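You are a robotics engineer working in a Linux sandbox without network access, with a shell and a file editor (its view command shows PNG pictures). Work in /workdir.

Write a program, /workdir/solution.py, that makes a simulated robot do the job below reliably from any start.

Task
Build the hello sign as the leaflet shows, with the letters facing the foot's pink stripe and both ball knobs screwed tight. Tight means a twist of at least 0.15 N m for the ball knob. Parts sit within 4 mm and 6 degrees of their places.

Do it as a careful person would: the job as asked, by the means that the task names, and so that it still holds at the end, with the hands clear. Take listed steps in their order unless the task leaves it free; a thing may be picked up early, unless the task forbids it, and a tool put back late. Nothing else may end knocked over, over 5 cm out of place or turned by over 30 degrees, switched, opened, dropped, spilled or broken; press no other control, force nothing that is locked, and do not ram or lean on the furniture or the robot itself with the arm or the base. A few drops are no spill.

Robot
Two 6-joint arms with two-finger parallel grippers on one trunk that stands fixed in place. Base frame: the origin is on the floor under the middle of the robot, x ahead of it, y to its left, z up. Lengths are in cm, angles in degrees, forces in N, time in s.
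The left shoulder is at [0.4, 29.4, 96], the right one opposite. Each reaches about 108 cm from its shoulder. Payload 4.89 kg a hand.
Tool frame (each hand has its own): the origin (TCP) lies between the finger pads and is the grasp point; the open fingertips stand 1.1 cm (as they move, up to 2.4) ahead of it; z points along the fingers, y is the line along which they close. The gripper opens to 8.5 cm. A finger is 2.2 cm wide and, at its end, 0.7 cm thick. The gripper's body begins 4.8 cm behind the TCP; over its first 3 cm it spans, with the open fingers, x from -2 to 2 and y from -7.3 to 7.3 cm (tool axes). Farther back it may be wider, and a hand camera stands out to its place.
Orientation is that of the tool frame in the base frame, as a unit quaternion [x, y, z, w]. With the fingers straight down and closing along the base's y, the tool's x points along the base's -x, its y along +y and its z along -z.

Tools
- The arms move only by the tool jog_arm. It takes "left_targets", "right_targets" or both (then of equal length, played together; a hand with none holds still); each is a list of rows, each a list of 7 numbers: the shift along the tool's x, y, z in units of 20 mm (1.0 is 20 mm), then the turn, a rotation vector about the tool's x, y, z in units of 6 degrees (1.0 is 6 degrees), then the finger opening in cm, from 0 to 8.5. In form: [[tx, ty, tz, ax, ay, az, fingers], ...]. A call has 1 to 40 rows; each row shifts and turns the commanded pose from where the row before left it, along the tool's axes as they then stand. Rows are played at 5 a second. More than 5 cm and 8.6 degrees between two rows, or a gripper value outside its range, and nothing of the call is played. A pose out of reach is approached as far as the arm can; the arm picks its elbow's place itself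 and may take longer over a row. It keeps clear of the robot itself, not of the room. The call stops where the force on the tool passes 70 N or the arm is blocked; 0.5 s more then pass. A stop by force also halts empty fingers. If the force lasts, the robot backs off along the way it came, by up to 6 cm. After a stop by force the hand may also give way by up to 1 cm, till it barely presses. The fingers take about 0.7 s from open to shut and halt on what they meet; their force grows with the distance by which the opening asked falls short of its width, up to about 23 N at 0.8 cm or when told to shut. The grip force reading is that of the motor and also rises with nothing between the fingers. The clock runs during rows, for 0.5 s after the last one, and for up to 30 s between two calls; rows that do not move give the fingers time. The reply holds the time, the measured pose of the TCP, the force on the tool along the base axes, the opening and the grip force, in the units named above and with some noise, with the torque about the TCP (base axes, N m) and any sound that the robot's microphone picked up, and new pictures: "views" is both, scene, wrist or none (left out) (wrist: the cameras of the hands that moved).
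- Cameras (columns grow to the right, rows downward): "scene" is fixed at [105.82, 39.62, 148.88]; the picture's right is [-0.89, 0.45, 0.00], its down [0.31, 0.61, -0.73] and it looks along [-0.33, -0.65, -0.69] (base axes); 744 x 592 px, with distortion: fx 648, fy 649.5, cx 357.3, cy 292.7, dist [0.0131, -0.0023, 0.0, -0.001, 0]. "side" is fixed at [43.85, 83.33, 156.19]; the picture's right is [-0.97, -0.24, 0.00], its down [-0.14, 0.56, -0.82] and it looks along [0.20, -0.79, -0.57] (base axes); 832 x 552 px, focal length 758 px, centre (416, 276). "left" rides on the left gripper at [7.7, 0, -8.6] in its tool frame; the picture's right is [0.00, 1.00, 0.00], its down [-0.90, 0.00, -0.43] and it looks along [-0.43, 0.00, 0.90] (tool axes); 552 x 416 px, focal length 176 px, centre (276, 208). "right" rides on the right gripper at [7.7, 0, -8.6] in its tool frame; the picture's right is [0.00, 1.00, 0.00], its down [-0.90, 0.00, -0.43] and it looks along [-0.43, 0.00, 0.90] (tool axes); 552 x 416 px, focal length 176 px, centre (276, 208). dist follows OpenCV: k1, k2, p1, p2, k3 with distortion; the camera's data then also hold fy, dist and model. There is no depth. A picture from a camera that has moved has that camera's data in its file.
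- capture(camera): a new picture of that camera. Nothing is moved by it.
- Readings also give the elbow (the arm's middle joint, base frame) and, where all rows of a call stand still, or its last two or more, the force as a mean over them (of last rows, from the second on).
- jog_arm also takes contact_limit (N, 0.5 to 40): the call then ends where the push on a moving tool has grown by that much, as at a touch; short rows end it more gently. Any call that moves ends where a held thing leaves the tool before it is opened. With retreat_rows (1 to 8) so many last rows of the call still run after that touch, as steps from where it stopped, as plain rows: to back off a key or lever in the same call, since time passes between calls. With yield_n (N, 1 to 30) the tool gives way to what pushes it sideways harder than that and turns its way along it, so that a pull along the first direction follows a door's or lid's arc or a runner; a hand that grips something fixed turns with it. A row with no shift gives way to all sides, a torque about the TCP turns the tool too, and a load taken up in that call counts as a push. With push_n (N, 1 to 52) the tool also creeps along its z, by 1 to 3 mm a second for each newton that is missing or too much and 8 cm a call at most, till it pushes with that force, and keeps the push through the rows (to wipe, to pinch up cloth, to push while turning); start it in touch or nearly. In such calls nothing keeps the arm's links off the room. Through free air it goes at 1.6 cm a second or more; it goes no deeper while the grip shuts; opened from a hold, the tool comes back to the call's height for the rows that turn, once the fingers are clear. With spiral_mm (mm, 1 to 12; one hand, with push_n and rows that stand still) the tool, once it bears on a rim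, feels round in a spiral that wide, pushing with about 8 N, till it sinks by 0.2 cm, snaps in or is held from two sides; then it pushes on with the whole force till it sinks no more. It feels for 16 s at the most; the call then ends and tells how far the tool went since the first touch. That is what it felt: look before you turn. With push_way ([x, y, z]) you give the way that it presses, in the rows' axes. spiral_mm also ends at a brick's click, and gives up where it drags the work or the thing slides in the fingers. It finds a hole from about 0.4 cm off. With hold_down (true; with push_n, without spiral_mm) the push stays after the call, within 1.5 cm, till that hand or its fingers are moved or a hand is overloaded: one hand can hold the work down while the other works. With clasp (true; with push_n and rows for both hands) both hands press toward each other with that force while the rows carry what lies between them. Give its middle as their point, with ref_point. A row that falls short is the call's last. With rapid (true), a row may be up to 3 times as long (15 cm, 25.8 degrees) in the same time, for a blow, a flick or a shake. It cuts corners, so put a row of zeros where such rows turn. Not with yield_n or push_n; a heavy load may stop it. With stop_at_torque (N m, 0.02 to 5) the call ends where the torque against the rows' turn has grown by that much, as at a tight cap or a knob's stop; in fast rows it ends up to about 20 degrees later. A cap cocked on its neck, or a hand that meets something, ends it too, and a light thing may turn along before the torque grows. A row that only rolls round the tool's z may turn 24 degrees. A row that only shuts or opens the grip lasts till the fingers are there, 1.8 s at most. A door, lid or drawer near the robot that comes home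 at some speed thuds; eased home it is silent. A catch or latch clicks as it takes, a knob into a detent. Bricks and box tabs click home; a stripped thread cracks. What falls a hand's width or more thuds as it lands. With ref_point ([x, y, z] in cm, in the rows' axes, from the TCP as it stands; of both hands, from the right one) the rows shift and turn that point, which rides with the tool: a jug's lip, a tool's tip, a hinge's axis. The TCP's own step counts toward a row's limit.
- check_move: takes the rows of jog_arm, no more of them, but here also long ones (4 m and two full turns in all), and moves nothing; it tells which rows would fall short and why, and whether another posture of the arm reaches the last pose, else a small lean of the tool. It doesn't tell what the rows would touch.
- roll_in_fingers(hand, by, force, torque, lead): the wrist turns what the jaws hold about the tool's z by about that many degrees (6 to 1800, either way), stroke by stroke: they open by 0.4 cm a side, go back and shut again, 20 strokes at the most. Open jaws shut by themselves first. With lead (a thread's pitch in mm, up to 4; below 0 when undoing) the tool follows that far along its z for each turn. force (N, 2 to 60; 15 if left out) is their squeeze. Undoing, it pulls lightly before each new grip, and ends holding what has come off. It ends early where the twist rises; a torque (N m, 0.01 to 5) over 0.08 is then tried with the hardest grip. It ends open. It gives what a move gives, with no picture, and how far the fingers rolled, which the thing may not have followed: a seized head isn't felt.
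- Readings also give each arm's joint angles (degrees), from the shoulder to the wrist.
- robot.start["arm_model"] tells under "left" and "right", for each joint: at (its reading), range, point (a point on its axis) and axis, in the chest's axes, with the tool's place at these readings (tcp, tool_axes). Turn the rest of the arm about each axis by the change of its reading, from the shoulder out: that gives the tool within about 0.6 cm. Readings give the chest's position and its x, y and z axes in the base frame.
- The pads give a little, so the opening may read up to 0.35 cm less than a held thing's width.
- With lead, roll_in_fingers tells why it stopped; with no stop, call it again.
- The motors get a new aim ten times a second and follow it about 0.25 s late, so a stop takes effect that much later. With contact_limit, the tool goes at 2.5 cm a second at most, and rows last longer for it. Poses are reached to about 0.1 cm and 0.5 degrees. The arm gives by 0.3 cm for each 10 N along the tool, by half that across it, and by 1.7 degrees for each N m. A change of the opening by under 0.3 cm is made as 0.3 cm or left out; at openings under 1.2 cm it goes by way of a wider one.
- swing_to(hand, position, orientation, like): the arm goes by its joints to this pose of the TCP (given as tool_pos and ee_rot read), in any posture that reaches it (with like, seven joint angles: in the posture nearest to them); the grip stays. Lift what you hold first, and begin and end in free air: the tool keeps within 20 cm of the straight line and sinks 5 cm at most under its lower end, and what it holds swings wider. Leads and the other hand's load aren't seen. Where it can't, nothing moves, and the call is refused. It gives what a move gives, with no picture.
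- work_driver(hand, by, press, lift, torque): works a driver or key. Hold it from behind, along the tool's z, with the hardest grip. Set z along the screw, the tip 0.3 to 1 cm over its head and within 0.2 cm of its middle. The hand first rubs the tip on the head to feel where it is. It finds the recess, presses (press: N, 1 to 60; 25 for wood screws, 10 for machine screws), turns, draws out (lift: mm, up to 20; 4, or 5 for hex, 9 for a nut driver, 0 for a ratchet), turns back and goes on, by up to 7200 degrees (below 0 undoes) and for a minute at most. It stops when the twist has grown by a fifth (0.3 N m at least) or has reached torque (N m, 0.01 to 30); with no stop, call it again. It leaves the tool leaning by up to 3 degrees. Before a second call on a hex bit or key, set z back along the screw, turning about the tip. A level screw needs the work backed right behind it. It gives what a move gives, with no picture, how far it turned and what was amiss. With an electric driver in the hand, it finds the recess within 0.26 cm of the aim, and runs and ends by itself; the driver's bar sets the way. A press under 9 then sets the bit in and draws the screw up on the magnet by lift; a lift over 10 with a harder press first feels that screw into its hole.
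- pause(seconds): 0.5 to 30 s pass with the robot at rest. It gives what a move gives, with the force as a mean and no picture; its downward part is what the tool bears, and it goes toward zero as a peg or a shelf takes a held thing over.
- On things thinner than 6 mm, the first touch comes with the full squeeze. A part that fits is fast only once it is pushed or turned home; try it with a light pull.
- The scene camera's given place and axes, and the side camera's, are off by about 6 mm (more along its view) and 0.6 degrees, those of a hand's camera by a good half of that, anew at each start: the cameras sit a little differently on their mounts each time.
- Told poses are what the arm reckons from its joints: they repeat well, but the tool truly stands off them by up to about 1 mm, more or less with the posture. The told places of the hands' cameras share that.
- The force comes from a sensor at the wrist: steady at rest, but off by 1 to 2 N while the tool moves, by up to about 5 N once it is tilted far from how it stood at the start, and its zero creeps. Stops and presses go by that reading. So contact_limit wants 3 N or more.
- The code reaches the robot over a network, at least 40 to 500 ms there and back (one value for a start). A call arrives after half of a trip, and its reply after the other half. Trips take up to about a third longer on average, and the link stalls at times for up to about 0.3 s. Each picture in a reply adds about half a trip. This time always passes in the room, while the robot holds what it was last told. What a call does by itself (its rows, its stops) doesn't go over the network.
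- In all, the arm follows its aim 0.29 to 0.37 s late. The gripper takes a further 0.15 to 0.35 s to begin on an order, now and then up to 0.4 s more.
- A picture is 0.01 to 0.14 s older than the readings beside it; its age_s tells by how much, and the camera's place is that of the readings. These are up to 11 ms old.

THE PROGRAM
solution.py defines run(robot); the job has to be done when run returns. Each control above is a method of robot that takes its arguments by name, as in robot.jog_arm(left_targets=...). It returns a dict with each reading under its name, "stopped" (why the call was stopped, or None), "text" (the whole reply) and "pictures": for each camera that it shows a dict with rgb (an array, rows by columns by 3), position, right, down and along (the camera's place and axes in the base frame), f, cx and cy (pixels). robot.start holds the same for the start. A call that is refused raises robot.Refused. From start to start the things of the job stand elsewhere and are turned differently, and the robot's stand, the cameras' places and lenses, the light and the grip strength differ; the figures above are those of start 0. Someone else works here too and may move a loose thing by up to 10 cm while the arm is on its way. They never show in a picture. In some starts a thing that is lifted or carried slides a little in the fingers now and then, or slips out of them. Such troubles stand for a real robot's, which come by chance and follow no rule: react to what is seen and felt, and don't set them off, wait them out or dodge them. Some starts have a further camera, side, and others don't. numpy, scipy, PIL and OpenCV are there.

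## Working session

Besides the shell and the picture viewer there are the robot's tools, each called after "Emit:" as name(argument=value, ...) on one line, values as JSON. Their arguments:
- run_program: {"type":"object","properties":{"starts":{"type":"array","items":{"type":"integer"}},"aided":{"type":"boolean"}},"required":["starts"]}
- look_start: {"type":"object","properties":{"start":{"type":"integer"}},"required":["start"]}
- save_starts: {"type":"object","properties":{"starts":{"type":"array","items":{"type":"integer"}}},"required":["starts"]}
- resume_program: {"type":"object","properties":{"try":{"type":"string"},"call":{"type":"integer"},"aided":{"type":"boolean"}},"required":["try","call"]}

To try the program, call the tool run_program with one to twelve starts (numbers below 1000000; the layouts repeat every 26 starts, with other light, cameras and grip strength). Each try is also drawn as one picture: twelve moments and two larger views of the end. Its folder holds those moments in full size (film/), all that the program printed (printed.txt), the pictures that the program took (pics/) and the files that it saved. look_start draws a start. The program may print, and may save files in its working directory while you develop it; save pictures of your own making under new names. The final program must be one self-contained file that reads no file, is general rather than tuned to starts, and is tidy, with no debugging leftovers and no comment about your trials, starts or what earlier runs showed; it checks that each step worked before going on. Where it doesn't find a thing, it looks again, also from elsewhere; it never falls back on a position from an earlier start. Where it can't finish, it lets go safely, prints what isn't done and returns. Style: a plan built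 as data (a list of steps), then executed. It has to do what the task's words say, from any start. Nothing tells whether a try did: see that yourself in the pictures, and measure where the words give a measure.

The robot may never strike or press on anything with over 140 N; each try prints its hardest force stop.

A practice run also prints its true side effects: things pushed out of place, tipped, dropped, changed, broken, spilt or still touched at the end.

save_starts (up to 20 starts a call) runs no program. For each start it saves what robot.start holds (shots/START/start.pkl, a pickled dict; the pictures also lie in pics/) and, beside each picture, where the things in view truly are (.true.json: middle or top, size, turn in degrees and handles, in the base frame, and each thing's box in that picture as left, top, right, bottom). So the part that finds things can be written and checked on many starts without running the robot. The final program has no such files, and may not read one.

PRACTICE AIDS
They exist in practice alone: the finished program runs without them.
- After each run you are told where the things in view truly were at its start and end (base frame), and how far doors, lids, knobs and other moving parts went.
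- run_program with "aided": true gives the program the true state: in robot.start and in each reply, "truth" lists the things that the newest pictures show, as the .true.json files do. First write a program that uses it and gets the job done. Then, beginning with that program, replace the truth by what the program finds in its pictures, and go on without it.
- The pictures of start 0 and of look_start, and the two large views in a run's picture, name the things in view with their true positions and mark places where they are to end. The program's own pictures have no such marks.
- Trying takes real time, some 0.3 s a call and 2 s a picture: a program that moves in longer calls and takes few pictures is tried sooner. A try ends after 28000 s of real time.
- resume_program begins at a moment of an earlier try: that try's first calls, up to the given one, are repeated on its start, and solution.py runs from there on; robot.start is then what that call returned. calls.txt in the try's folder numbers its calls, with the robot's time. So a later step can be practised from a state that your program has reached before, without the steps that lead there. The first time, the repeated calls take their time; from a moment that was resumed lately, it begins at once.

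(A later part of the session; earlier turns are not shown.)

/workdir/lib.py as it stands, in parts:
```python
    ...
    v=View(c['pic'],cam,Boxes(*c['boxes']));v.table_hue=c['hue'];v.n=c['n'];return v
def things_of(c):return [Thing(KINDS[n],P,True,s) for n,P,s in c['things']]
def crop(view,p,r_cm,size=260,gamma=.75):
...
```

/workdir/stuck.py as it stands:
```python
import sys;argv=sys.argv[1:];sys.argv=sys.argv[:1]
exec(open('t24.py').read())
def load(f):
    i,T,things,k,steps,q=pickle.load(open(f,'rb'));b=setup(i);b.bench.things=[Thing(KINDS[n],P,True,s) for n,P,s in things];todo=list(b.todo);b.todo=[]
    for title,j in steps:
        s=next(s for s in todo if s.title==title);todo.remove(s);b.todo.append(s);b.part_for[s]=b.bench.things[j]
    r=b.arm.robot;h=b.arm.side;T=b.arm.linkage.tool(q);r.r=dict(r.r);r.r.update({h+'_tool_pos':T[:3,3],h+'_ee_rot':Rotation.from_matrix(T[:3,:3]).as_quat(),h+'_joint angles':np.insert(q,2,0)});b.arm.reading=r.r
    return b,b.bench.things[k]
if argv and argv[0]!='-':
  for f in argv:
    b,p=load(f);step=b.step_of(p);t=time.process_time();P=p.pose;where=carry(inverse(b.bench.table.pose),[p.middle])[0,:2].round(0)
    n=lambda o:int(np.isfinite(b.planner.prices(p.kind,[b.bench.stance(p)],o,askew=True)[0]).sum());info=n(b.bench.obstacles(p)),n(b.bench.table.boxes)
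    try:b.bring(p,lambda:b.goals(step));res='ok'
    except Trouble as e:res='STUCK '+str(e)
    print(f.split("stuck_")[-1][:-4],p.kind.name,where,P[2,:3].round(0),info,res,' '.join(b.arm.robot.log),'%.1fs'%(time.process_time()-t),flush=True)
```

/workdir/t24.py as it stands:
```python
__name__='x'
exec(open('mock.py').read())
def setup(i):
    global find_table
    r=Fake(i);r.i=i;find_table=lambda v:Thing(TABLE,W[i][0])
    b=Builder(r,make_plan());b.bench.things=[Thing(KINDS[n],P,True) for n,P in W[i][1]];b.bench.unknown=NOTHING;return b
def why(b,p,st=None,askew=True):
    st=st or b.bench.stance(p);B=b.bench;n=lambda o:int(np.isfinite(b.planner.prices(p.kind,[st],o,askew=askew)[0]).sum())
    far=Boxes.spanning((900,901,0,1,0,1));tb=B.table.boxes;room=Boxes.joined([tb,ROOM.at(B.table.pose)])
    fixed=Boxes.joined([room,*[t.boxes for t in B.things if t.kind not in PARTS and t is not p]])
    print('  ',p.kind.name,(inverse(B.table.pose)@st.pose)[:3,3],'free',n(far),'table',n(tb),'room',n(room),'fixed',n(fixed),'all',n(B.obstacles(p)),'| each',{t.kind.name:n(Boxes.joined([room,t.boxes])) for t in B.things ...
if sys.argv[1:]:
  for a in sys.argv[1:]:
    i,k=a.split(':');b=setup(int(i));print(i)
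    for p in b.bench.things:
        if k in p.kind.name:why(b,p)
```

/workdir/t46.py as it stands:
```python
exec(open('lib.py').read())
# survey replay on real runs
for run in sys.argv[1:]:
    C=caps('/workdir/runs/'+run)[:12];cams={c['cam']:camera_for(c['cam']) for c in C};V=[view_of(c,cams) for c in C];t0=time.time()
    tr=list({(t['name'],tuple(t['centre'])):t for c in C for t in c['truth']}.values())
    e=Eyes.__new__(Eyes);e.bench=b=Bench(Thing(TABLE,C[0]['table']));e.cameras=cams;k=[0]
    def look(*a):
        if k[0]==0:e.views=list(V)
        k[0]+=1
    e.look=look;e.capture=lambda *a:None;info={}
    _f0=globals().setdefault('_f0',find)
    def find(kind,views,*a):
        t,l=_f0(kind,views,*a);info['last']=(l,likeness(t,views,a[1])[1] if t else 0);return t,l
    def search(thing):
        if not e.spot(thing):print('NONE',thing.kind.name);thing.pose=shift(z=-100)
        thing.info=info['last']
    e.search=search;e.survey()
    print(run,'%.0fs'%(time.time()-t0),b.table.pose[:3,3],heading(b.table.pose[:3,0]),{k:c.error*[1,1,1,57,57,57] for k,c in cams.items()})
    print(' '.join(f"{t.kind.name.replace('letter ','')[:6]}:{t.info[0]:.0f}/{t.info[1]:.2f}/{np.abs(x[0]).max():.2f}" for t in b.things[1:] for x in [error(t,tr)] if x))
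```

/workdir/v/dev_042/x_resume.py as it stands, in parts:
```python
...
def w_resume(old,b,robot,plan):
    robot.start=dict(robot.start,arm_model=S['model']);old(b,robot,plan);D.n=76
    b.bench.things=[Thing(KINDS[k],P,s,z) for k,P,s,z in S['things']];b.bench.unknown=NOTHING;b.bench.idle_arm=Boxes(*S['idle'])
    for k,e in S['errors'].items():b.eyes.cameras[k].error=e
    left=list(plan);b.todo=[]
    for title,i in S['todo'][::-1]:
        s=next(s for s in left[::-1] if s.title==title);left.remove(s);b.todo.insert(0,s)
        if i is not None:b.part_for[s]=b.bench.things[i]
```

```bash
cd /workdir && sed -i 's/Thing(KINDS\[n\],P,True,s)/Thing(KINDS[n],P,True,seated=s)/' lib.py && sed -i "s/Thing(KINDS\[k\],P,s,z) for k,P,s,z in/Thing(KINDS[k],P,s,seated=z) for k,P,s,z in/" mkr.py && grep -n "Thing(KINDS" *.py | grep -v "^t[0-9]" | cut -c1-170; rm dev/x_resume.py; python3 t46.py 042_start17 042_start16 2>&1 | cut -c1-400; ./mkd.sh x_log.py; cat dev/a_geom.py dev/b_arm.py dev/e_arm.py
```

```text
lib.py:51:def things_of(c):return [Thing(KINDS[n],P,True,seated=s) for n,P,s in c['things']]
lib.py:68:        b=Bench(Thing(TABLE,T));b.things=[Thing(KINDS[k],P) for k,P in things if k!='leaflet' or 1];b.unknown=NOTHING
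mkr.py:13:    b.bench.things=[Thing(KINDS[k],P,s,seated=z) for k,P,s,z in S['things']];b.bench.unknown=NOTHING;b.bench.idle_arm=Boxes(*S['idle'])
mock.py:39:    e.bench.things=[Thing(KINDS[n],P,True) for n,P in W[e.arm.robot.i][1]];e.bench.unknown=NOTHING;e.arm.robot.world=e.bench
stuck.py:4:    i,T,things,k,steps,q=pickle.load(open(f,'rb'));b=setup(i);b.bench.things=[Thing(KINDS[n],P,True,s) for n,P,s in things];todo=list(b.todo);b.todo=[]
Traceback (most recent call last):
  File "/workdir/t46.py", line 17, in <module>
    e.search=search;e.survey()
                    ~~~~~~~~^^
  File "h_eyes", line 83, in survey
  File "h_eyes", line 99, in add
  File "/workdir/t46.py", line 15, in search
    if not e.spot(thing):print('NONE',thing.kind.name);thing.pose=shift(z=-100)
           ~~~~~~^^^^^^^
  File "h_eyes", line 109, in spot
TypeError: find() got an unexpected keyword argument 'upright'
"""Builds the HELLO sign.

Lengths are in cm and angles in degrees. A pose is a 4 x 4 matrix in the base frame.
"""
import collections
import contextlib
import functools
import itertools
from dataclasses import astuple, dataclass, field

import cv2
import numpy as np
from scipy.ndimage import map_coordinates
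from scipy.spatial import ConvexHull
from scipy.spatial.transform import Rotation


# ---------------------------------------------------------------- geometry

X, Y, Z = np.eye(3)


def unit(v):
    v = np.asarray(v, float)
    return v / np.maximum(np.linalg.norm(v, axis=-1, keepdims=True), 1e-12)


def pose(place=(0, 0, 0), axes=None):
    place = np.asarray(place, float)
    axes = np.eye(3) if axes is None else np.asarray(axes, float)
    out = np.zeros(np.broadcast_shapes(place.shape[:-1], axes.shape[:-2]) + (4, 4))
    out[..., :3, :3], out[..., :3, 3], out[..., 3, 3] = axes, place, 1
    return out


def shift(x=0.0, y=0.0, z=0.0):
    return pose(np.stack(np.broadcast_arrays(x, y, z), -1))


def turn(axis, degrees):
    vectors = np.radians(np.asarray(degrees, float))[..., None] * unit(axis)
    axes = Rotation.from_rotvec(vectors.reshape(-1, 3)).as_matrix()
    return pose(axes=axes.reshape(vectors.shape + (3,)))


def aimed(place, z, y):
    """The pose at a place whose z is as given and whose y is as near as can be to the one given."""
    z = unit(z)
    x = unit(np.cross(y, z))
    return pose(place, np.stack(np.broadcast_arrays(x, np.cross(z, x), z), -1))


def inverse(frame):
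    axes = np.swapaxes(frame[..., :3, :3], -1, -2)
    return pose(-(axes @ frame[..., :3, 3:])[..., 0], axes)


def carry(frame, points):
    return np.asarray(points, float) @ np.swapaxes(frame[..., :3, :3], -1, -2) + frame[..., None, :3, 3]


def twisted(frame, twist):
    """The frame shifted and turned along its own axes by six numbers (cm, radians)."""
    return frame @ pose(twist[:3], Rotation.from_rotvec(twist[3:]).as_matrix())


def twist_between(a, b):
    step = inverse(a) @ b
    return np.r_[step[:3, 3], Rotation.from_matrix(step[:3, :3]).as_rotvec()]


def apart(a, b):
    """Distance (cm) and angle (degrees) between two poses."""
    twist = twist_between(a, b)
    return np.linalg.norm(twist[:3]), np.degrees(np.linalg.norm(twist[3:]))


def between(a, b, count):
    """Poses along the straight way from a (left out) to b."""
    share = np.arange(1, count + 1)[:, None] / count
    twist = twist_between(a, b)
    return a @ pose(share * twist[:3], Rotation.from_rotvec(share * twist[3:]).as_matrix())


def heading(direction):
    return np.degrees(np.arctan2(direction[1], direction[0]))


def grid(xs, ys, z=0.0):
    return np.stack(np.broadcast_arrays(np.asarray(xs, float)[:, None], ys, z), -1)


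@dataclass
class Boxes:
    """Oriented boxes: their poses and half sizes."""
    frames: np.ndarray
    halves: np.ndarray

    @staticmethod
    def spanning(*spans):
        """Upright boxes, each given as (x0, x1, y0, y1, z0, z1)."""
        spans = np.array(spans, float).reshape(-1, 3, 2)
        return Boxes(pose(spans.mean(2)), np.abs(spans[..., 1] - spans[..., 0]) / 2)

    @staticmethod
    def joined(groups):
        groups = [Boxes.spanning(), *groups]
        return Boxes(np.concatenate([g.frames for g in groups]), np.concatenate([g.halves for g in groups]))

    def at(self, frame):
        return Boxes(frame @ self.frames, self.halves)

    def grown(self, by):
        return Boxes(self.frames, np.maximum(self.halves + by, 1e-3))

    def only(self, which):
        return Boxes(self.frames[which], self.halves[which])

    def corners(self):
        signs = np.array(list(itertools.product((-1, 1), repeat=3)))
        return carry(self.frames, self.halves[:, None] * signs).reshape(-1, 3)

    def local(self, points):
        axes = self.frames[:, :3, :3]
        offsets = np.einsum("kij,ki->kj", axes, self.frames[:, :3, 3])
        flat = points.reshape(-1, 3) @ axes.transpose(1, 0, 2).reshape(3, -1)
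        return flat.reshape(points.shape[:-1] + offsets.shape) - offsets

    def distances(self, points):
        """Distance from each point to each box; 0 inside."""
        beyond = np.maximum(np.abs(self.local(points)) - self.halves, 0)
        return np.sqrt(np.einsum("...i,...i->...", beyond, beyond))

    def hide(self, eye, points):
        """Which of a list of points have a box between them and the eye. A box round the eye hides nothing."""
        rays, starts = points - eye, self.local(eye)
        along = unit(rays) @ (self.frames[:, :3, 3] - eye).T
        n, k = np.nonzero(along * np.abs(along) > (starts ** 2).sum(1) - (self.halves ** 2).sum(1))
        way = np.einsum("nij,ni->nj", self.frames[k, :3, :3], rays[n])
        way = np.where(np.abs(way) < 1e-9, 1e-9, way)
        middle, spread = -starts[k] / way, self.halves[k] / np.abs(way)
        enter, leave = (middle - spread).max(1), (middle + spread).min(1)
        return np.bincount(n[(enter < leave) & (enter < 1) & (enter > 0)], minlength=len(points)) > 0


NOTHING = Boxes.spanning()


def separation(frames_a, halves_a, frames_b, halves_b):
    """The widest gap between paired boxes along any separating axis; negative where they overlap."""
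    back = np.swapaxes(frames_a[:, :3, :3], 1, 2)
    axes = back @ frames_b[:, :3, :3]
    offset = (back @ (frames_b[:, :3, 3:] - frames_a[:, :3, 3:]))[..., 0]
    size = np.abs(axes)
    gap_a = np.abs(offset) - halves_a - np.einsum("nij,nj->ni", size, halves_b)
    gap_b = np.abs(np.einsum("nij,ni->nj", axes, offset)) - halves_b - np.einsum("nij,ni->nj", size, halves_a)
    one, two = [1, 2, 0], [2, 0, 1]
    across = (np.abs(offset[:, two, None] * axes[:, one] - offset[:, one, None] * axes[:, two])
              - halves_a[:, one, None] * size[:, two] - halves_a[:, two, None] * size[:, one]
              - halves_b[:, None, one] * size[:, :, two] - halves_b[:, None, two] * size[:, :, one])
    length = np.sqrt(np.maximum(1 - axes ** 2, 1e-12))
    gap_c = np.where(length > 0.05, across / length, -np.inf)
    return np.maximum(np.maximum(gap_a.max(1), gap_b.max(1)), gap_c.max((1, 2)))


def clearance(frames, halves, obstacles, enough):
    """For each of many sets of boxes, how far it stays from the obstacles, up to `enough`."""
    halves = np.broadcast_to(halves, frames.shape[:2] + (3,))
    result = np.full(len(frames), float(enough))
    if not frames.size or not len(obstacles.frames):
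        return result
    centres, radii = frames[..., :3, 3], np.linalg.norm(halves, axis=-1)
    middle = centres.mean(1)
    extent = (np.linalg.norm(centres - middle[:, None], axis=-1) + radii).max(1)
    sets, others = np.nonzero(obstacles.distances(middle) < extent[:, None] + enough)
    for first in range(0, len(sets), 20000):
        n, k = sets[first:first + 20000], others[first:first + 20000]
        local = (centres[n] - obstacles.frames[k, None, :3, 3]) @ obstacles.frames[k, :3, :3]
        beyond = np.maximum(np.abs(local) - obstacles.halves[k, None], 0)
        pair, m = np.nonzero(np.einsum("...i,...i->...", beyond, beyond) < (radii[n] + enough) ** 2)
        n, k = n[pair], k[pair]
        np.minimum.at(result, n, separation(frames[n, m], halves[n, m], obstacles.frames[k], obstacles.halves[k]))
    return result


# ---------------------------------------------------------------- the robot's build

UPPER_ARM, FOREARM, WRIST_ASIDE, WRIST_ON, HAND_LENGTH = 42.5, 39.2, 13.4, 10.0, 24.2
JOINT_LOW = np.array([-165, -90, 11, -60, 18, -173.5])
JOINT_HIGH = np.array([165, 105, 158, 268, 162, 173.5])
JOINT_SWEEP = np.radians([85, 85, 55, 30, 27, 12])
TOOL_AT_ZERO = pose(axes=[[-1, 0, 0], [0, 0, 1], [0, 1, 0]])
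CAMERA_IN_TOOL = aimed((7.7, 0, -8.6), (-0.43, 0, 0.903), (-0.903, 0, -0.43))
WIDEST = 8.5
ARM_BALLS = [np.array(balls, float) for balls in (
    [(0, 13.8, z, 7.5) for z in (-27, -18, -9, 0)] + [(0, 7, 0, 7.0), (0, 0.7, 0, 7.0)],
    [(0, 0.7, z, 6.8) for z in (-31, -25, -19, -14, -9, -4.5, 0)] + [(0, 8, 0, 4.7)],
    [(x, 0, 0, 4.7) for x in (-12, -8, -4)],
    [(0, 0, z, 4.5) for z in (-26.3, -22, -18, -15)])]
ARM_RADII = np.concatenate(ARM_BALLS)[:, 3]
FOREARM_BALLS = slice(0, 14)
HAND_MARGINS = np.array([0.1] * 2 + [0.15] * 2 + [0.3] * 9)[:, None]


class Linkage:
    """One arm's kinematics, elbow up and wrist outward. The left arm is the right one's mirror image."""

    def __init__(self, side, start):
        self.side = side
        self.base = np.add(start["chest position"], start["arm_model"][side]["point"][0])
        hand = 1 if side == "right" else -1
        self.mirror = pose(self.base, np.diag([1, hand, 1]))
        self.unmirror = np.diag([1.0, hand, 1, 1])

    def links(self, joints):
        """The frames of the turret, the elbow, the forearm's end and the wrist, and the tool's pose."""
        q = np.moveaxis(np.asarray(joints, float), -1, 0)
        turret = self.mirror @ turn(Z, q[0])
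        elbow = turret @ turn(Y, q[1]) @ shift(z=UPPER_ARM)
        end = elbow @ turn(Y, q[2]) @ shift(z=FOREARM)
        wrist = end @ turn(Y, -q[3]) @ shift(WRIST_ON, WRIST_ASIDE)
        tool = wrist @ turn(X, -q[4]) @ turn(Y, q[5]) @ TOOL_AT_ZERO @ shift(z=HAND_LENGTH) @ self.unmirror
        return turret, elbow, end, wrist, tool

    def tool(self, joints):
        return self.links(joints)[-1]

    def solve(self, tools):
        """Joint angles for tool poses, and whether each pose is within reach."""
        local = inverse(self.mirror) @ tools @ self.unmirror
        wrist = local[..., :3, 3] - HAND_LENGTH * local[..., :3, 2]
        out = np.sqrt(np.maximum(wrist[..., 0] ** 2 + wrist[..., 1] ** 2 - WRIST_ASIDE ** 2, 1e-9))
        swing = np.arctan2(wrist[..., 1], wrist[..., 0]) - np.arctan2(WRIST_ASIDE, out)
        m = turn(Z, -np.degrees(swing)) @ local @ inverse(TOOL_AT_ZERO)
        pitch = np.arctan2(-m[..., 0, 1], -m[..., 2, 1])
        bend = np.arccos(np.clip(m[..., 1, 1], -1, 1))
        roll = np.arctan2(-m[..., 1, 0], m[..., 1, 2])
        far, high = out - WRIST_ON * np.cos(pitch), wrist[..., 2] + WRIST_ON * np.sin(pitch)
        cosine = (far ** 2 + high ** 2 - UPPER_ARM ** 2 - FOREARM ** 2) / (2 * UPPER_ARM * FOREARM)
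        elbow = np.arccos(np.clip(cosine, -1, 1))
        shoulder = np.arctan2(far, high) - np.arctan2(FOREARM * np.sin(elbow), UPPER_ARM + FOREARM * np.cos(elbow))
        joints = np.degrees(np.stack([swing, shoulder, elbow, shoulder + elbow - pitch, bend, roll], -1))
        joints[..., 3] = (joints[..., 3] + 76) % 360 - 76
        return joints, ((joints >= JOINT_LOW) & (joints <= JOINT_HIGH)).all(-1)

    def balls(self, links):
        """The middles of the balls that stand for the arm."""
        return np.concatenate([carry(frame, balls[:, :3]) for frame, balls in zip(links[1:], ARM_BALLS)], -2)

    def boxes(self, joints, gap):
        """The whole arm and its hand as boxes."""
        links = self.links(joints)
        turret, elbow = links[0][:3, 3], links[1][:3, 3]
        upper_arm = np.linspace(turret, elbow, 6) + 13.8 * links[0][:3, 1]
        middles, radii = np.vstack([self.balls(links), upper_arm]), np.r_[ARM_RADII, [6.5] * 6]
        return Boxes.joined([Boxes(pose(middles), np.outer(radii, [0.9] * 3)),
                             hand_shape(round(float(gap), 1)).grown(0.1).at(links[-1])])


def fingertip(gap):
    """How far the fingertips stand ahead of the TCP at an opening."""
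    return np.sqrt(5.7 ** 2 - (np.asarray(gap) / 2 - 0.55) ** 2) - 3.27


@functools.lru_cache(None)
def hand_shape(gap):
    """The hand as boxes in the tool frame; the pads come first."""
    tip, inner = float(fingertip(gap)), gap / 2
    spans = [(1.1, 0.7, 3.75, 0.0), (0.8, 1.25, 4.2, 0.7), (1.4, 3.1, 5.4, 3.8)]
    fingers = Boxes.spanning(*[(-x, x, side * inner, side * (inner + y), tip - back, tip - front)
                               for x, y, back, front in spans for side in (-1, 1)])
    ends = np.array([(0, inner + 2.5, tip - 5), (0, min(5.9 + 0.15 * gap, 6.6), -6.2 - 0.29 * gap)])
    ends = np.array([ends * (1, -1, 1), ends])
    along = ends[:, 1] - ends[:, 0]
    levers = Boxes(aimed(ends.mean(1), along, X), np.tile([0.6, 1.4, np.linalg.norm(along[0]) / 2 + 0.5], (2, 1)))
    body = Boxes.spanning((-1.95, 1.95, -inner - 1.6, inner + 1.6, -6.5, tip - 4.1), (-2, 2, -6.4, 6.4, -9.7, -6.0),
                          (-3.75, 3.75, -3.9, 3.9, -14, -7.9), (-5.6, -3, -1.8, 1.8, -12, -8),
                          (3.7, 9.9, -1.3, 1.3, -12.4, -8.1))
    return Boxes.joined([fingers, levers, body])


# ---------------------------------------------------------------- driving an arm

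class Trouble(Exception):
    """Something did not go as it should have."""


class Blocked(Trouble):
    """No way was found to do something; nothing has been moved."""


class Arm:
    """One arm of the robot. Every move is reckoned from the pose that was last read."""

    def __init__(self, robot, side):
        self.robot, self.side = robot, side
        self.linkage = Linkage(side, robot.start)
        self.reading = robot.start
        self.opening = min(self.gap, WIDEST)

    def read(self, name):
        return self.reading[f"{self.side}_{name}"]

    @property
    def tool(self):
        return pose(self.read("tool_pos"), Rotation.from_quat(self.read("ee_rot")).as_matrix())

    @property
    def joints(self):
        return np.delete(self.read("joint angles"), 2)

    @property
    def gap(self):
        return self.read("finger_gap")

    @property
    def boxes(self):
        return self.linkage.boxes(self.joints, self.gap)

    def call(self, control, **arguments):
        """Uses one of the robot's moving controls, and tells why that was stopped, if it was."""
        try:
            self.reading = getattr(self.robot, control)(**arguments)
        except self.robot.Refused as refusal:
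            raise Trouble(str(refusal)) from refusal
        return self.reading["stopped"] or ""

    def jog(self, poses, **options):
        """Goes through the poses. Tells whether a limit that was set ended it early; any other stop is trouble."""
        steps = [twist_between(a, b) for a, b in zip([self.tool, *poses], poses)]
        rows = [[*map(float, step[:3] / 2), *map(float, np.degrees(step[3:]) / 6), float(self.opening)]
                for step in steps]
        for first in range(0, len(rows), 40):
            stopped = self.call("jog_arm", **{f"{self.side}_targets": rows[first:first + 40]}, views="none", **options)
            if "as much as was asked" in stopped:
                return True
            if stopped:
                raise Trouble(stopped)
        return False

    def line(self, goal, stride=2.0, **options):
        distance, angle = apart(self.tool, goal)
        return self.jog(between(self.tool, goal, int(max(distance / stride, angle / 6)) + 1), **options)

    def stay(self, rows=3, **options):
        return self.jog([self.tool] * rows, **options)

    def follow(self, postures):
        """Goes along straight ways between postures, slowing at each of them."""
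        for a, b in zip(postures, postures[1:]):
            fine = self.linkage.tool(np.linspace(a, b, 201))
            pace = np.array([apart(p, q) for p, q in zip(fine, fine[1:])]) / (3.0, 6.5)
            covered = np.r_[0, np.cumsum(pace.max(1))]
            count = int(covered[-1]) + 2
            share = np.linspace(0, 1, count + 2)[1:]
            eased = 0.7 * share + 0.3 * share * share * (3 - 2 * share)
            along = np.interp(eased * covered[-1], covered, np.linspace(0, 1, 201))
            way = self.linkage.tool(a + along[:, None] * (b - a))
            self.jog(way)
            if apart(self.tool, way[-1])[0] > 1.5:
                raise Trouble("the arm did not get through")

    def grip(self, opening, **options):
        self.opening = min(opening, WIDEST)
        self.stay(**options)
```

```bash
cd /workdir && sed -i 's/def find(kind,views,\*a):/def find(kind,views,*a,**kw):/; s/t,l=_f0(kind,views,\*a)/t,l=_f0(kind,views,*a,**kw)/' t46.py && sed -i 's/Thing(KINDS\[n\],P,True,s)/Thing(KINDS[n],P,True,seated=s)/' stuck.py && python3 t46.py 042_start17 2>&1 | cut -c1-400; python3 mock.py 17; cat lg.py
```

```text
042_start17 51s [ 55.54 -58.38  74.  ] 0.0012005327084069746 {'right': array([-0.14,  0.19,  0.26, -0.28, -0.17, -0.31]), 'scene': array([ 0.05,  0.01,  0.55,  0.4 ,  0.51, -0.72])}
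foot:140/0.88/0.02 red tu:69/0.68/0.13 purple:70/0.77/0.16 yellow:41/0.73/0.02 tulip :282/0.84/0.03 tile h:408/0.68/0.05 heart:33/0.83/0.05 H:38/0.85/0.02 E:23/0.84/0.01 L:0/0.96/0.20 O:66/0.83/0.01 L:18/0.79/0.07 post:8/0.91/0.05 post:23/0.80/0.05 rail:221/0.88/0.02 knob:3/0.83/0.50 knob:6/0.74/0.69
17 88s calls 371 rows 2471 pics 103 O^ post~ post post~ post O L~ L~ L L E H rail knob~ knob knob~ knob red^ heart yellow red purple 
import sys,re,glob
def short(l):return re.sub(r' +',' ',l.replace('err [','[').replace('letter ','').replace('Trouble while trying to ','').replace('; the commanded pose is now the measured one','').replace('[ ','[')).strip()[:330 if 'FINAL' in l else 190]
run=sys.argv[1].split('_')
for d in sorted(glob.glob(f'/workdir/runs/{int(run[0]):03d}_start{run[1] if len(run)>1 else "*"}')):
    L=open(d+'/log.txt').read().split('\n');print('==',d[-14:])
    if len(sys.argv)>2:
        a,b=int(sys.argv[2]),int(sys.argv[3])
        for l in L:
            m=re.search(r'\d+',l)
            if m and a<=int(m.group())<=b and not l.startswith('DONE'):print(short(l.replace('jog_arm ','').replace("'contact_limit'",'cl').split('; the comm')[0].replace('(right hand): the force on the tool changed by as much as was asked','TOUCH')))
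        continue
    seq=[]
    for l in L:
        w=l.split()
        if not w or l.startswith('  '):continue
        errs=re.findall(r'err \[([^\]]*)\] yaw (\S+) tilt (\S+)/(\S+)',l);e=max(abs(float(x)) for x in errs[-1][0].split()) if errs else 0
        if w[0]=='CARRY':
            m=re.match(r'CARRY (\d+) (.*) (last|host|table) cost.* g (\d+) ',l);seq.append(f"{m[1]}:{m[2].replace('letter ','').replace(' tulip','')}{dict(last='',host='^',table='~')[m[3]]}")
        elif w[0] in('PRINT','DOUBT') or w[0]=='REFIT' and (' True ' not in l or e>.45) or w[0]=='FIND' and ('NONE' in l or e>1):
            print(short(re.sub(r'\| .* ->','->',l)))
        elif w[0]=='END':print(' '.join(seq));print(l)
```

Emit:
run_program(starts=[17,2,6,11,12,13], aided=true)

```text
start 17: the program ran to its end; ended at 1649 s after 601 calls; force stops 0; side effects: none; picture: runs/043_start17/film.png
truly, at the start (base frame, cm): sign foot middle [80.0, -20.5, 76.0], turned -112.0 degrees; grooved post middle [91.1, -4.0, 75.2], turned 177.0 degrees; grooved post middle [91.3, -39.6, 75.2], turned 4.0 degrees; letter tile middle [102.0, 0.2, 75.9], turned 1.0 degrees; letter tile middle [83.9, 1.8, 74.7], turned 89.0 degrees; letter tile middle [75.4, -0.3, 76.9], turned -170.0 degrees; letter tile middle [59.2, -9.9, 75.9], turned -70.0 degrees; letter tile middle [68.3, 14.0, 75.9], turned 118.0 degrees; top rail middle [64.8, -22.5, 74.6], turned -51.0 degrees; heart topper middle [64.0, -48.7, 78.3], turned -90.0 degrees; wooden tulip middle [64.2, -43.0, 82.3], turned -90.0 degrees; wooden tulip middle [64.0, -32.0, 79.8], turned -90.0 degrees; wooden tulip middle [64.0, -37.6, 81.1], turned -90.0 degrees; ball knob middle [68.0, -13.0, 75.3], turned -26.0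 degrees; ball knob middle [79.5, -40.7, 75.3], turned -116.0 degrees; tulip block middle [64.0, -40.5, 75.6], turned -90.0 degrees
truly, at the end (base frame, cm): sign foot middle [80.0, -20.5, 76.0], turned -112.0 degrees; grooved post middle [81.5, -16.8, 87.0], turned -113.0 degrees; grooved post middle [78.5, -24.2, 87.0], turned 67.0 degrees; letter tile middle [79.9, -20.5, 79.9], turned -112.0 degrees; letter tile middle [79.9, -20.4, 83.7], turned -112.0 degrees; letter tile middle [79.9, -20.4, 87.5], turned -112.0 degrees; letter tile middle [79.9, -20.4, 91.3], turned -112.0 degrees; letter tile middle [79.9, -20.4, 95.1], turned -112.0 degrees; top rail middle [80.1, -20.5, 97.7], turned 68.0 degrees; heart topper middle [80.0, -20.5, 99.5], turned -112.0 degrees; wooden tulip middle [85.1, -13.8, 82.3], turned -97.0 degrees; wooden tulip middle [81.0, -12.5, 79.8], turned -47.0 degrees; wooden tulip middle [77.0, -27.9, 81.0], turned 72.0 degrees; ball knob middle [78.4, -24.5, 99.9], turned 109.0 degrees; ball knob middle [81.6, -16.5, 99.9], turned 156.0 degrees

start 2: the program ran to its end; ended at 2245 s after 838 calls; force stops 0; side effects: none; picture: runs/043_start2/film.png
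truly, at the start (base frame, cm): sign foot middle [78.8, -30.1, 76.0], turned 56.0 degrees; grooved post middle [92.6, -10.8, 75.2], turned -180.0 degrees; grooved post middle [91.4, -39.4, 75.2], turned -4.0 degrees; letter tile middle [74.0, -8.4, 76.8], turned -63.0 degrees; letter tile middle [79.0, 0.3, 75.9], turned 73.0 degrees; letter tile middle [85.0, -2.5, 75.9], turned -110.0 degrees; letter tile middle [58.9, -3.1, 75.9], turned 69.0 degrees; letter tile middle [65.2, -23.5, 75.9], turned 46.0 degrees; top rail middle [74.0, -63.3, 74.6], turned 159.0 degrees; heart topper middle [64.0, -58.7, 78.3], turned -90.0 degrees; wooden tulip middle [64.1, -53.1, 82.3], turned -90.0 degrees; wooden tulip middle [64.0, -42.0, 79.8], turned -90.0 degrees; wooden tulip middle [63.9, -47.7, 81.1], turned -90.0 degrees; ball knob middle [57.8, -63.9, 75.2], turned 114.0 degrees; ball knob middle [79.6, -55.4, 75.3], turned 56.0 degrees; tulip block middle [64.0, -50.5, 75.6], turned -90.0 degrees
truly, at the end (base frame, cm): sign foot middle [78.8, -30.1, 76.0], turned 56.0 degrees; grooved post middle [76.6, -33.5, 87.0], turned 56.0 degrees; grooved post middle [81.1, -26.8, 87.0], turned -124.0 degrees; letter tile middle [78.9, -30.2, 79.9], turned 56.0 degrees; letter tile middle [79.0, -30.1, 83.7], turned 56.0 degrees; letter tile middle [78.9, -30.2, 87.5], turned 56.0 degrees; letter tile middle [78.9, -30.3, 91.3], turned 55.0 degrees; letter tile middle [78.9, -30.2, 95.1], turned 55.0 degrees; top rail middle [74.0, -63.3, 74.6], turned 159.0 degrees; heart topper middle [64.0, -58.7, 78.3], turned -90.0 degrees; wooden tulip middle [64.1, -53.1, 82.3], turned -90.0 degrees; wooden tulip middle [64.0, -42.0, 79.8], turned -90.0 degrees; wooden tulip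 middle [63.9, -47.7, 81.1], turned -90.0 degrees; ball knob middle [57.8, -63.9, 75.2], turned 114.0 degrees; ball knob middle [82.4, -56.3, 75.3], turned -15.0 degrees
Trouble while trying to plug in the right post: the post does not go home.
Trouble while trying to put on the top rail: the rail cannot be taken.
Trouble while trying to put on the top rail: the rail cannot be taken.
Trouble while trying to put on the top rail: the hand cannot get at the rail.
Trouble while trying to put on the top rail: the hand cannot get at the rail.
Trouble while trying to put on the top rail: the hand cannot get at the rail.
Trouble while trying to put on the top rail: the hand cannot get at the rail.
Not done: put on the top rail; screw on the right knob; screw on the left knob; plug in the heart; plug in the yellow tulip; plug in the red tulip; plug in the purple tulip; draw the hand back

start 6: the program ran to its end; ended at 2259 s after 933 calls; force stops 0; side effects: none; picture: runs/043_start6/film.png
truly, at the start (base frame, cm): sign foot middle [78.8, -24.6, 76.0], turned -77.0 degrees; grooved post middle [90.1, -2.9, 75.2], turned 178.0 degrees; grooved post middle [92.5, -37.3, 75.2], turned 6.0 degrees; letter tile middle [101.0, -0.6, 75.9], turned -29.0 degrees; letter tile middle [62.8, -14.1, 75.9], turned -142.0 degrees; letter tile middle [98.1, -13.5, 75.9], turned -7.0 degrees; letter tile middle [85.2, -7.9, 75.9], turned -102.0 degrees; letter tile middle [67.1, -25.2, 75.9], turned 116.0 degrees; top rail middle [74.5, -52.0, 74.6], turned 142.0 degrees; heart topper middle [64.0, -53.7, 78.3], turned -90.0 degrees; wooden tulip middle [64.2, -48.0, 82.3], turned -90.0 degrees; wooden tulip middle [64.0, -37.0, 79.8], turned -90.0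 degrees; wooden tulip middle [64.0, -42.6, 81.1], turned -90.0 degrees; ball knob middle [58.3, -42.9, 75.3], turned 3.0 degrees; ball knob middle [79.4, -39.0, 75.3], turned 21.0 degrees; tulip block middle [64.0, -45.5, 75.6], turned -90.0 degrees
truly, at the end (base frame, cm): sign foot middle [78.8, -24.6, 76.0], turned -77.0 degrees; grooved post middle [77.9, -20.8, 87.0], turned -78.0 degrees; grooved post middle [79.7, -28.5, 87.0], turned 101.0 degrees; letter tile middle [78.7, -24.7, 79.9], turned -77.0 degrees; letter tile middle [78.7, -24.7, 87.5], turned -76.0 degrees; letter tile middle [78.7, -24.7, 83.7], turned -76.0 degrees; letter tile middle [78.7, -24.7, 91.3], turned -76.0 degrees; letter tile middle [78.7, -24.7, 95.1], turned -76.0 degrees; top rail middle [78.8, -24.6, 97.7], turned 104.0 degrees; heart topper middle [78.8, -24.6, 99.5], turned 106.0 degrees; wooden tulip middle [79.0, -16.2, 82.3], turned -64.0 degrees; wooden tulip middle [75.0, -17.5, 79.8], turned -6.0 degrees; wooden tulip middle [80.5, -32.5, 81.0], turned 160.0 degrees; ball knob middle [77.8, -20.4, 99.9], turned 153.0 degrees; ball knob middle [79.7, -28.9, 99.9], turned 1.0 degrees
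Trouble while trying to plug in the red tulip: the red tulip cannot be taken.
Trouble while trying to plug in the red tulip: the red tulip cannot be taken.

start 11: the program ran to its end; ended at 1571 s after 624 calls; force stops 0; side effects: none; picture: runs/043_start11/film.png
truly, at the start (base frame, cm): sign foot middle [76.5, -30.0, 76.0], turned -90.0 degrees; grooved post middle [92.3, -13.1, 75.2], turned -178.0 degrees; grooved post middle [90.3, -50.1, 75.2], turned -4.0 degrees; letter tile middle [63.1, -20.0, 75.9], turned -60.0 degrees; letter tile middle [66.2, -31.6, 75.9], turned 135.0 degrees; letter tile middle [77.5, -16.8, 75.9], turned -179.0 degrees; letter tile middle [59.3, -29.7, 75.9], turned -77.0 degrees; letter tile middle [82.8, -7.5, 76.9], turned -116.0 degrees; top rail middle [75.8, -52.0, 74.6], turned 16.0 degrees; heart topper middle [64.8, -57.0, 78.3], turned -77.0 degrees; wooden tulip middle [63.7, -51.4, 82.3], turned -77.0 degrees; wooden tulip middle [60.9, -40.7, 79.8], turned -77.0 degrees; wooden tulip middle [62.2, -46.2, 81.1], turned -77.0 degrees; ball knob middle [85.1, -37.9, 75.3], turned -52.0 degrees; ball knob middle [89.7, -30.1, 75.3], turned 42.0 degrees; tulip block middle [62.9, -49.0, 75.6], turned -77.0 degrees
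truly, at the end (base frame, cm): sign foot middle [76.5, -30.0, 76.0], turned -90.0 degrees; grooved post middle [76.4, -26.0, 87.0], turned -91.0 degrees; grooved post middle [76.5, -34.0, 87.0], turned 89.0 degrees; letter tile middle [76.3, -30.0, 79.9], turned -89.0 degrees; letter tile middle [76.3, -30.0, 87.5], turned -89.0 degrees; letter tile middle [76.3, -30.0, 83.7], turned -89.0 degrees; letter tile middle [76.3, -30.0, 91.3], turned -89.0 degrees; letter tile middle [76.3, -30.0, 95.1], turned -89.0 degrees; top rail middle [76.5, -30.0, 97.7], turned -90.0 degrees; heart topper middle [76.5, -29.9, 99.5], turned 91.0 degrees; wooden tulip middle [78.4, -22.0, 82.3], turned -172.0 degrees; wooden tulip middle [74.3, -22.2, 79.8], turned -28.0 degrees; wooden tulip middle [76.6, -37.9, 81.1], turned 91.0 degrees; ball knob middle [76.5, -34.3, 99.9], turned -43.0 degrees; ball knob middle [76.4, -25.7, 99.9], turned 96.0 degrees

start 12: the program ran to its end; ended at 1737 s after 787 calls; force stops 0; side effects: none; picture: runs/043_start12/film.png
truly, at the start (base frame, cm): sign foot middle [68.5, -16.3, 76.0], turned 46.0 degrees; grooved post middle [93.2, 1.1, 75.2], turned -172.0 degrees; grooved post middle [92.9, -28.5, 75.2], turned 2.0 degrees; letter tile middle [78.5, 11.6, 75.9], turned 105.0 degrees; letter tile middle [82.9, -18.8, 75.9], turned -94.0 degrees; letter tile middle [86.7, 12.3, 75.9], turned 80.0 degrees; letter tile middle [59.7, 1.5, 75.9], turned -70.0 degrees; letter tile middle [65.1, 11.3, 75.9], turned 3.0 degrees; top rail middle [79.4, -38.0, 74.6], turned 33.0 degrees; heart topper middle [68.7, -53.4, 78.3], turned -85.0 degrees; wooden tulip middle [68.3, -47.7, 82.3], turned -85.0 degrees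; wooden tulip middle [67.2, -36.7, 79.8], turned -85.0 degrees; wooden tulip middle [67.6, -42.4, 81.1], turned -85.0 degrees; ball knob middle [91.2, -51.1, 75.3], turned 144.0 degrees; ball knob middle [60.3, -48.0, 75.3], turned -88.0 degrees; tulip block middle [67.9, -45.2, 75.6], turned -85.0 degrees
truly, at the end (base frame, cm): sign foot middle [68.5, -16.3, 76.0], turned 46.0 degrees; grooved post middle [71.3, -13.4, 87.0], turned -135.0 degrees; grooved post middle [65.8, -19.2, 87.0], turned 45.0 degrees; letter tile middle [68.6, -16.4, 79.9], turned 46.0 degrees; letter tile middle [68.6, -16.3, 87.5], turned 46.0 degrees; letter tile middle [68.6, -16.3, 83.7], turned 46.0 degrees; letter tile middle [68.6, -16.3, 91.3], turned 46.0 degrees; letter tile middle [68.6, -16.3, 95.1], turned 47.0 degrees; top rail middle [68.6, -16.4, 97.7], turned -134.0 degrees; heart topper middle [68.6, -16.4, 99.5], turned 47.0 degrees; wooden tulip middle [61.6, -20.7, 82.3], turned -14.0 degrees; wooden tulip middle [64.6, -23.3, 79.8], turned -179.0 degrees; wooden tulip middle [74.3, -10.5, 81.1], turned -14.0 degrees; ball knob middle [71.5, -13.2, 99.9], turned -64.0 degrees; ball knob middle [65.5, -19.4, 99.9], turned 59.0 degrees
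Trouble while trying to plug in the yellow tulip: the yellow tulip does not find its way in.
Trouble while trying to plug in the yellow tulip: the yellow tulip does not find its way in.
Trouble while trying to plug in the purple tulip: the foot is not where it was.

start 13: the program ran to its end; ended at 1599 s after 543 calls; force stops 0; side effects: none; picture: runs/043_start13/film.png
truly, at the start (base frame, cm): sign foot middle [76.3, -29.4, 76.0], turned -73.0 degrees; grooved post middle [89.2, -10.9, 75.2], turned -175.0 degrees; grooved post middle [88.5, -39.9, 75.2], turned -5.0 degrees; letter tile middle [81.5, -13.2, 75.9], turned -105.0 degrees; letter tile middle [60.3, -13.8, 75.9], turned -88.0 degrees; letter tile middle [62.2, -30.5, 75.9], turned -143.0 degrees; letter tile middle [78.9, 7.1, 75.9], turned -169.0 degrees; letter tile middle [97.4, -8.8, 75.9], turned -75.0 degrees; top rail middle [73.5, -57.3, 74.6], turned 21.0 degrees; heart topper middle [60.9, -54.4, 78.3], turned -93.0 degrees; wooden tulip middle [61.4, -48.7, 82.3], turned -93.0 degrees; wooden tulip middle [61.9, -37.7, 79.8], turned -93.0 degrees; wooden tulip middle [61.5, -43.3, 81.1], turned -93.0 degrees; ball knob middle [82.8, -45.1, 75.3], turned 92.0 degrees; ball knob middle [65.4, -19.1, 75.3], turned 152.0 degrees; tile holder middle [72.5, -4.0, 75.1], turned -90.0 degrees
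truly, at the end (base frame, cm): sign foot middle [76.3, -29.4, 76.0], turned -73.0 degrees; grooved post middle [77.5, -33.2, 87.0], turned 106.0 degrees; grooved post middle [75.2, -25.6, 87.0], turned -75.0 degrees; letter tile middle [76.2, -29.5, 79.9], turned -73.0 degrees; letter tile middle [76.2, -29.4, 87.5], turned -73.0 degrees; letter tile middle [76.2, -29.4, 83.7], turned -73.0 degrees; letter tile middle [76.2, -29.5, 91.3], turned -72.0 degrees; letter tile middle [76.2, -29.5, 95.1], turned -72.0 degrees; top rail middle [76.2, -29.4, 97.7], turned 107.0 degrees; heart topper middle [76.2, -29.4, 99.5], turned 109.0 degrees; wooden tulip middle [75.9, -21.1, 82.3], turned 46.0 degrees; wooden tulip middle [72.0, -22.4, 79.8], turned -5.0 degrees; wooden tulip middle [78.5, -37.1, 81.1], turned -42.0 degrees; ball knob middle [75.1, -25.3, 99.9], turned -91.0 degrees; ball knob middle [77.6, -33.5, 99.9], turned 136.0 degrees
Trouble while trying to plug in the heart: stopped in row 2 (right hand): the held thing left the tool; the commanded pose is now the measured one.
```

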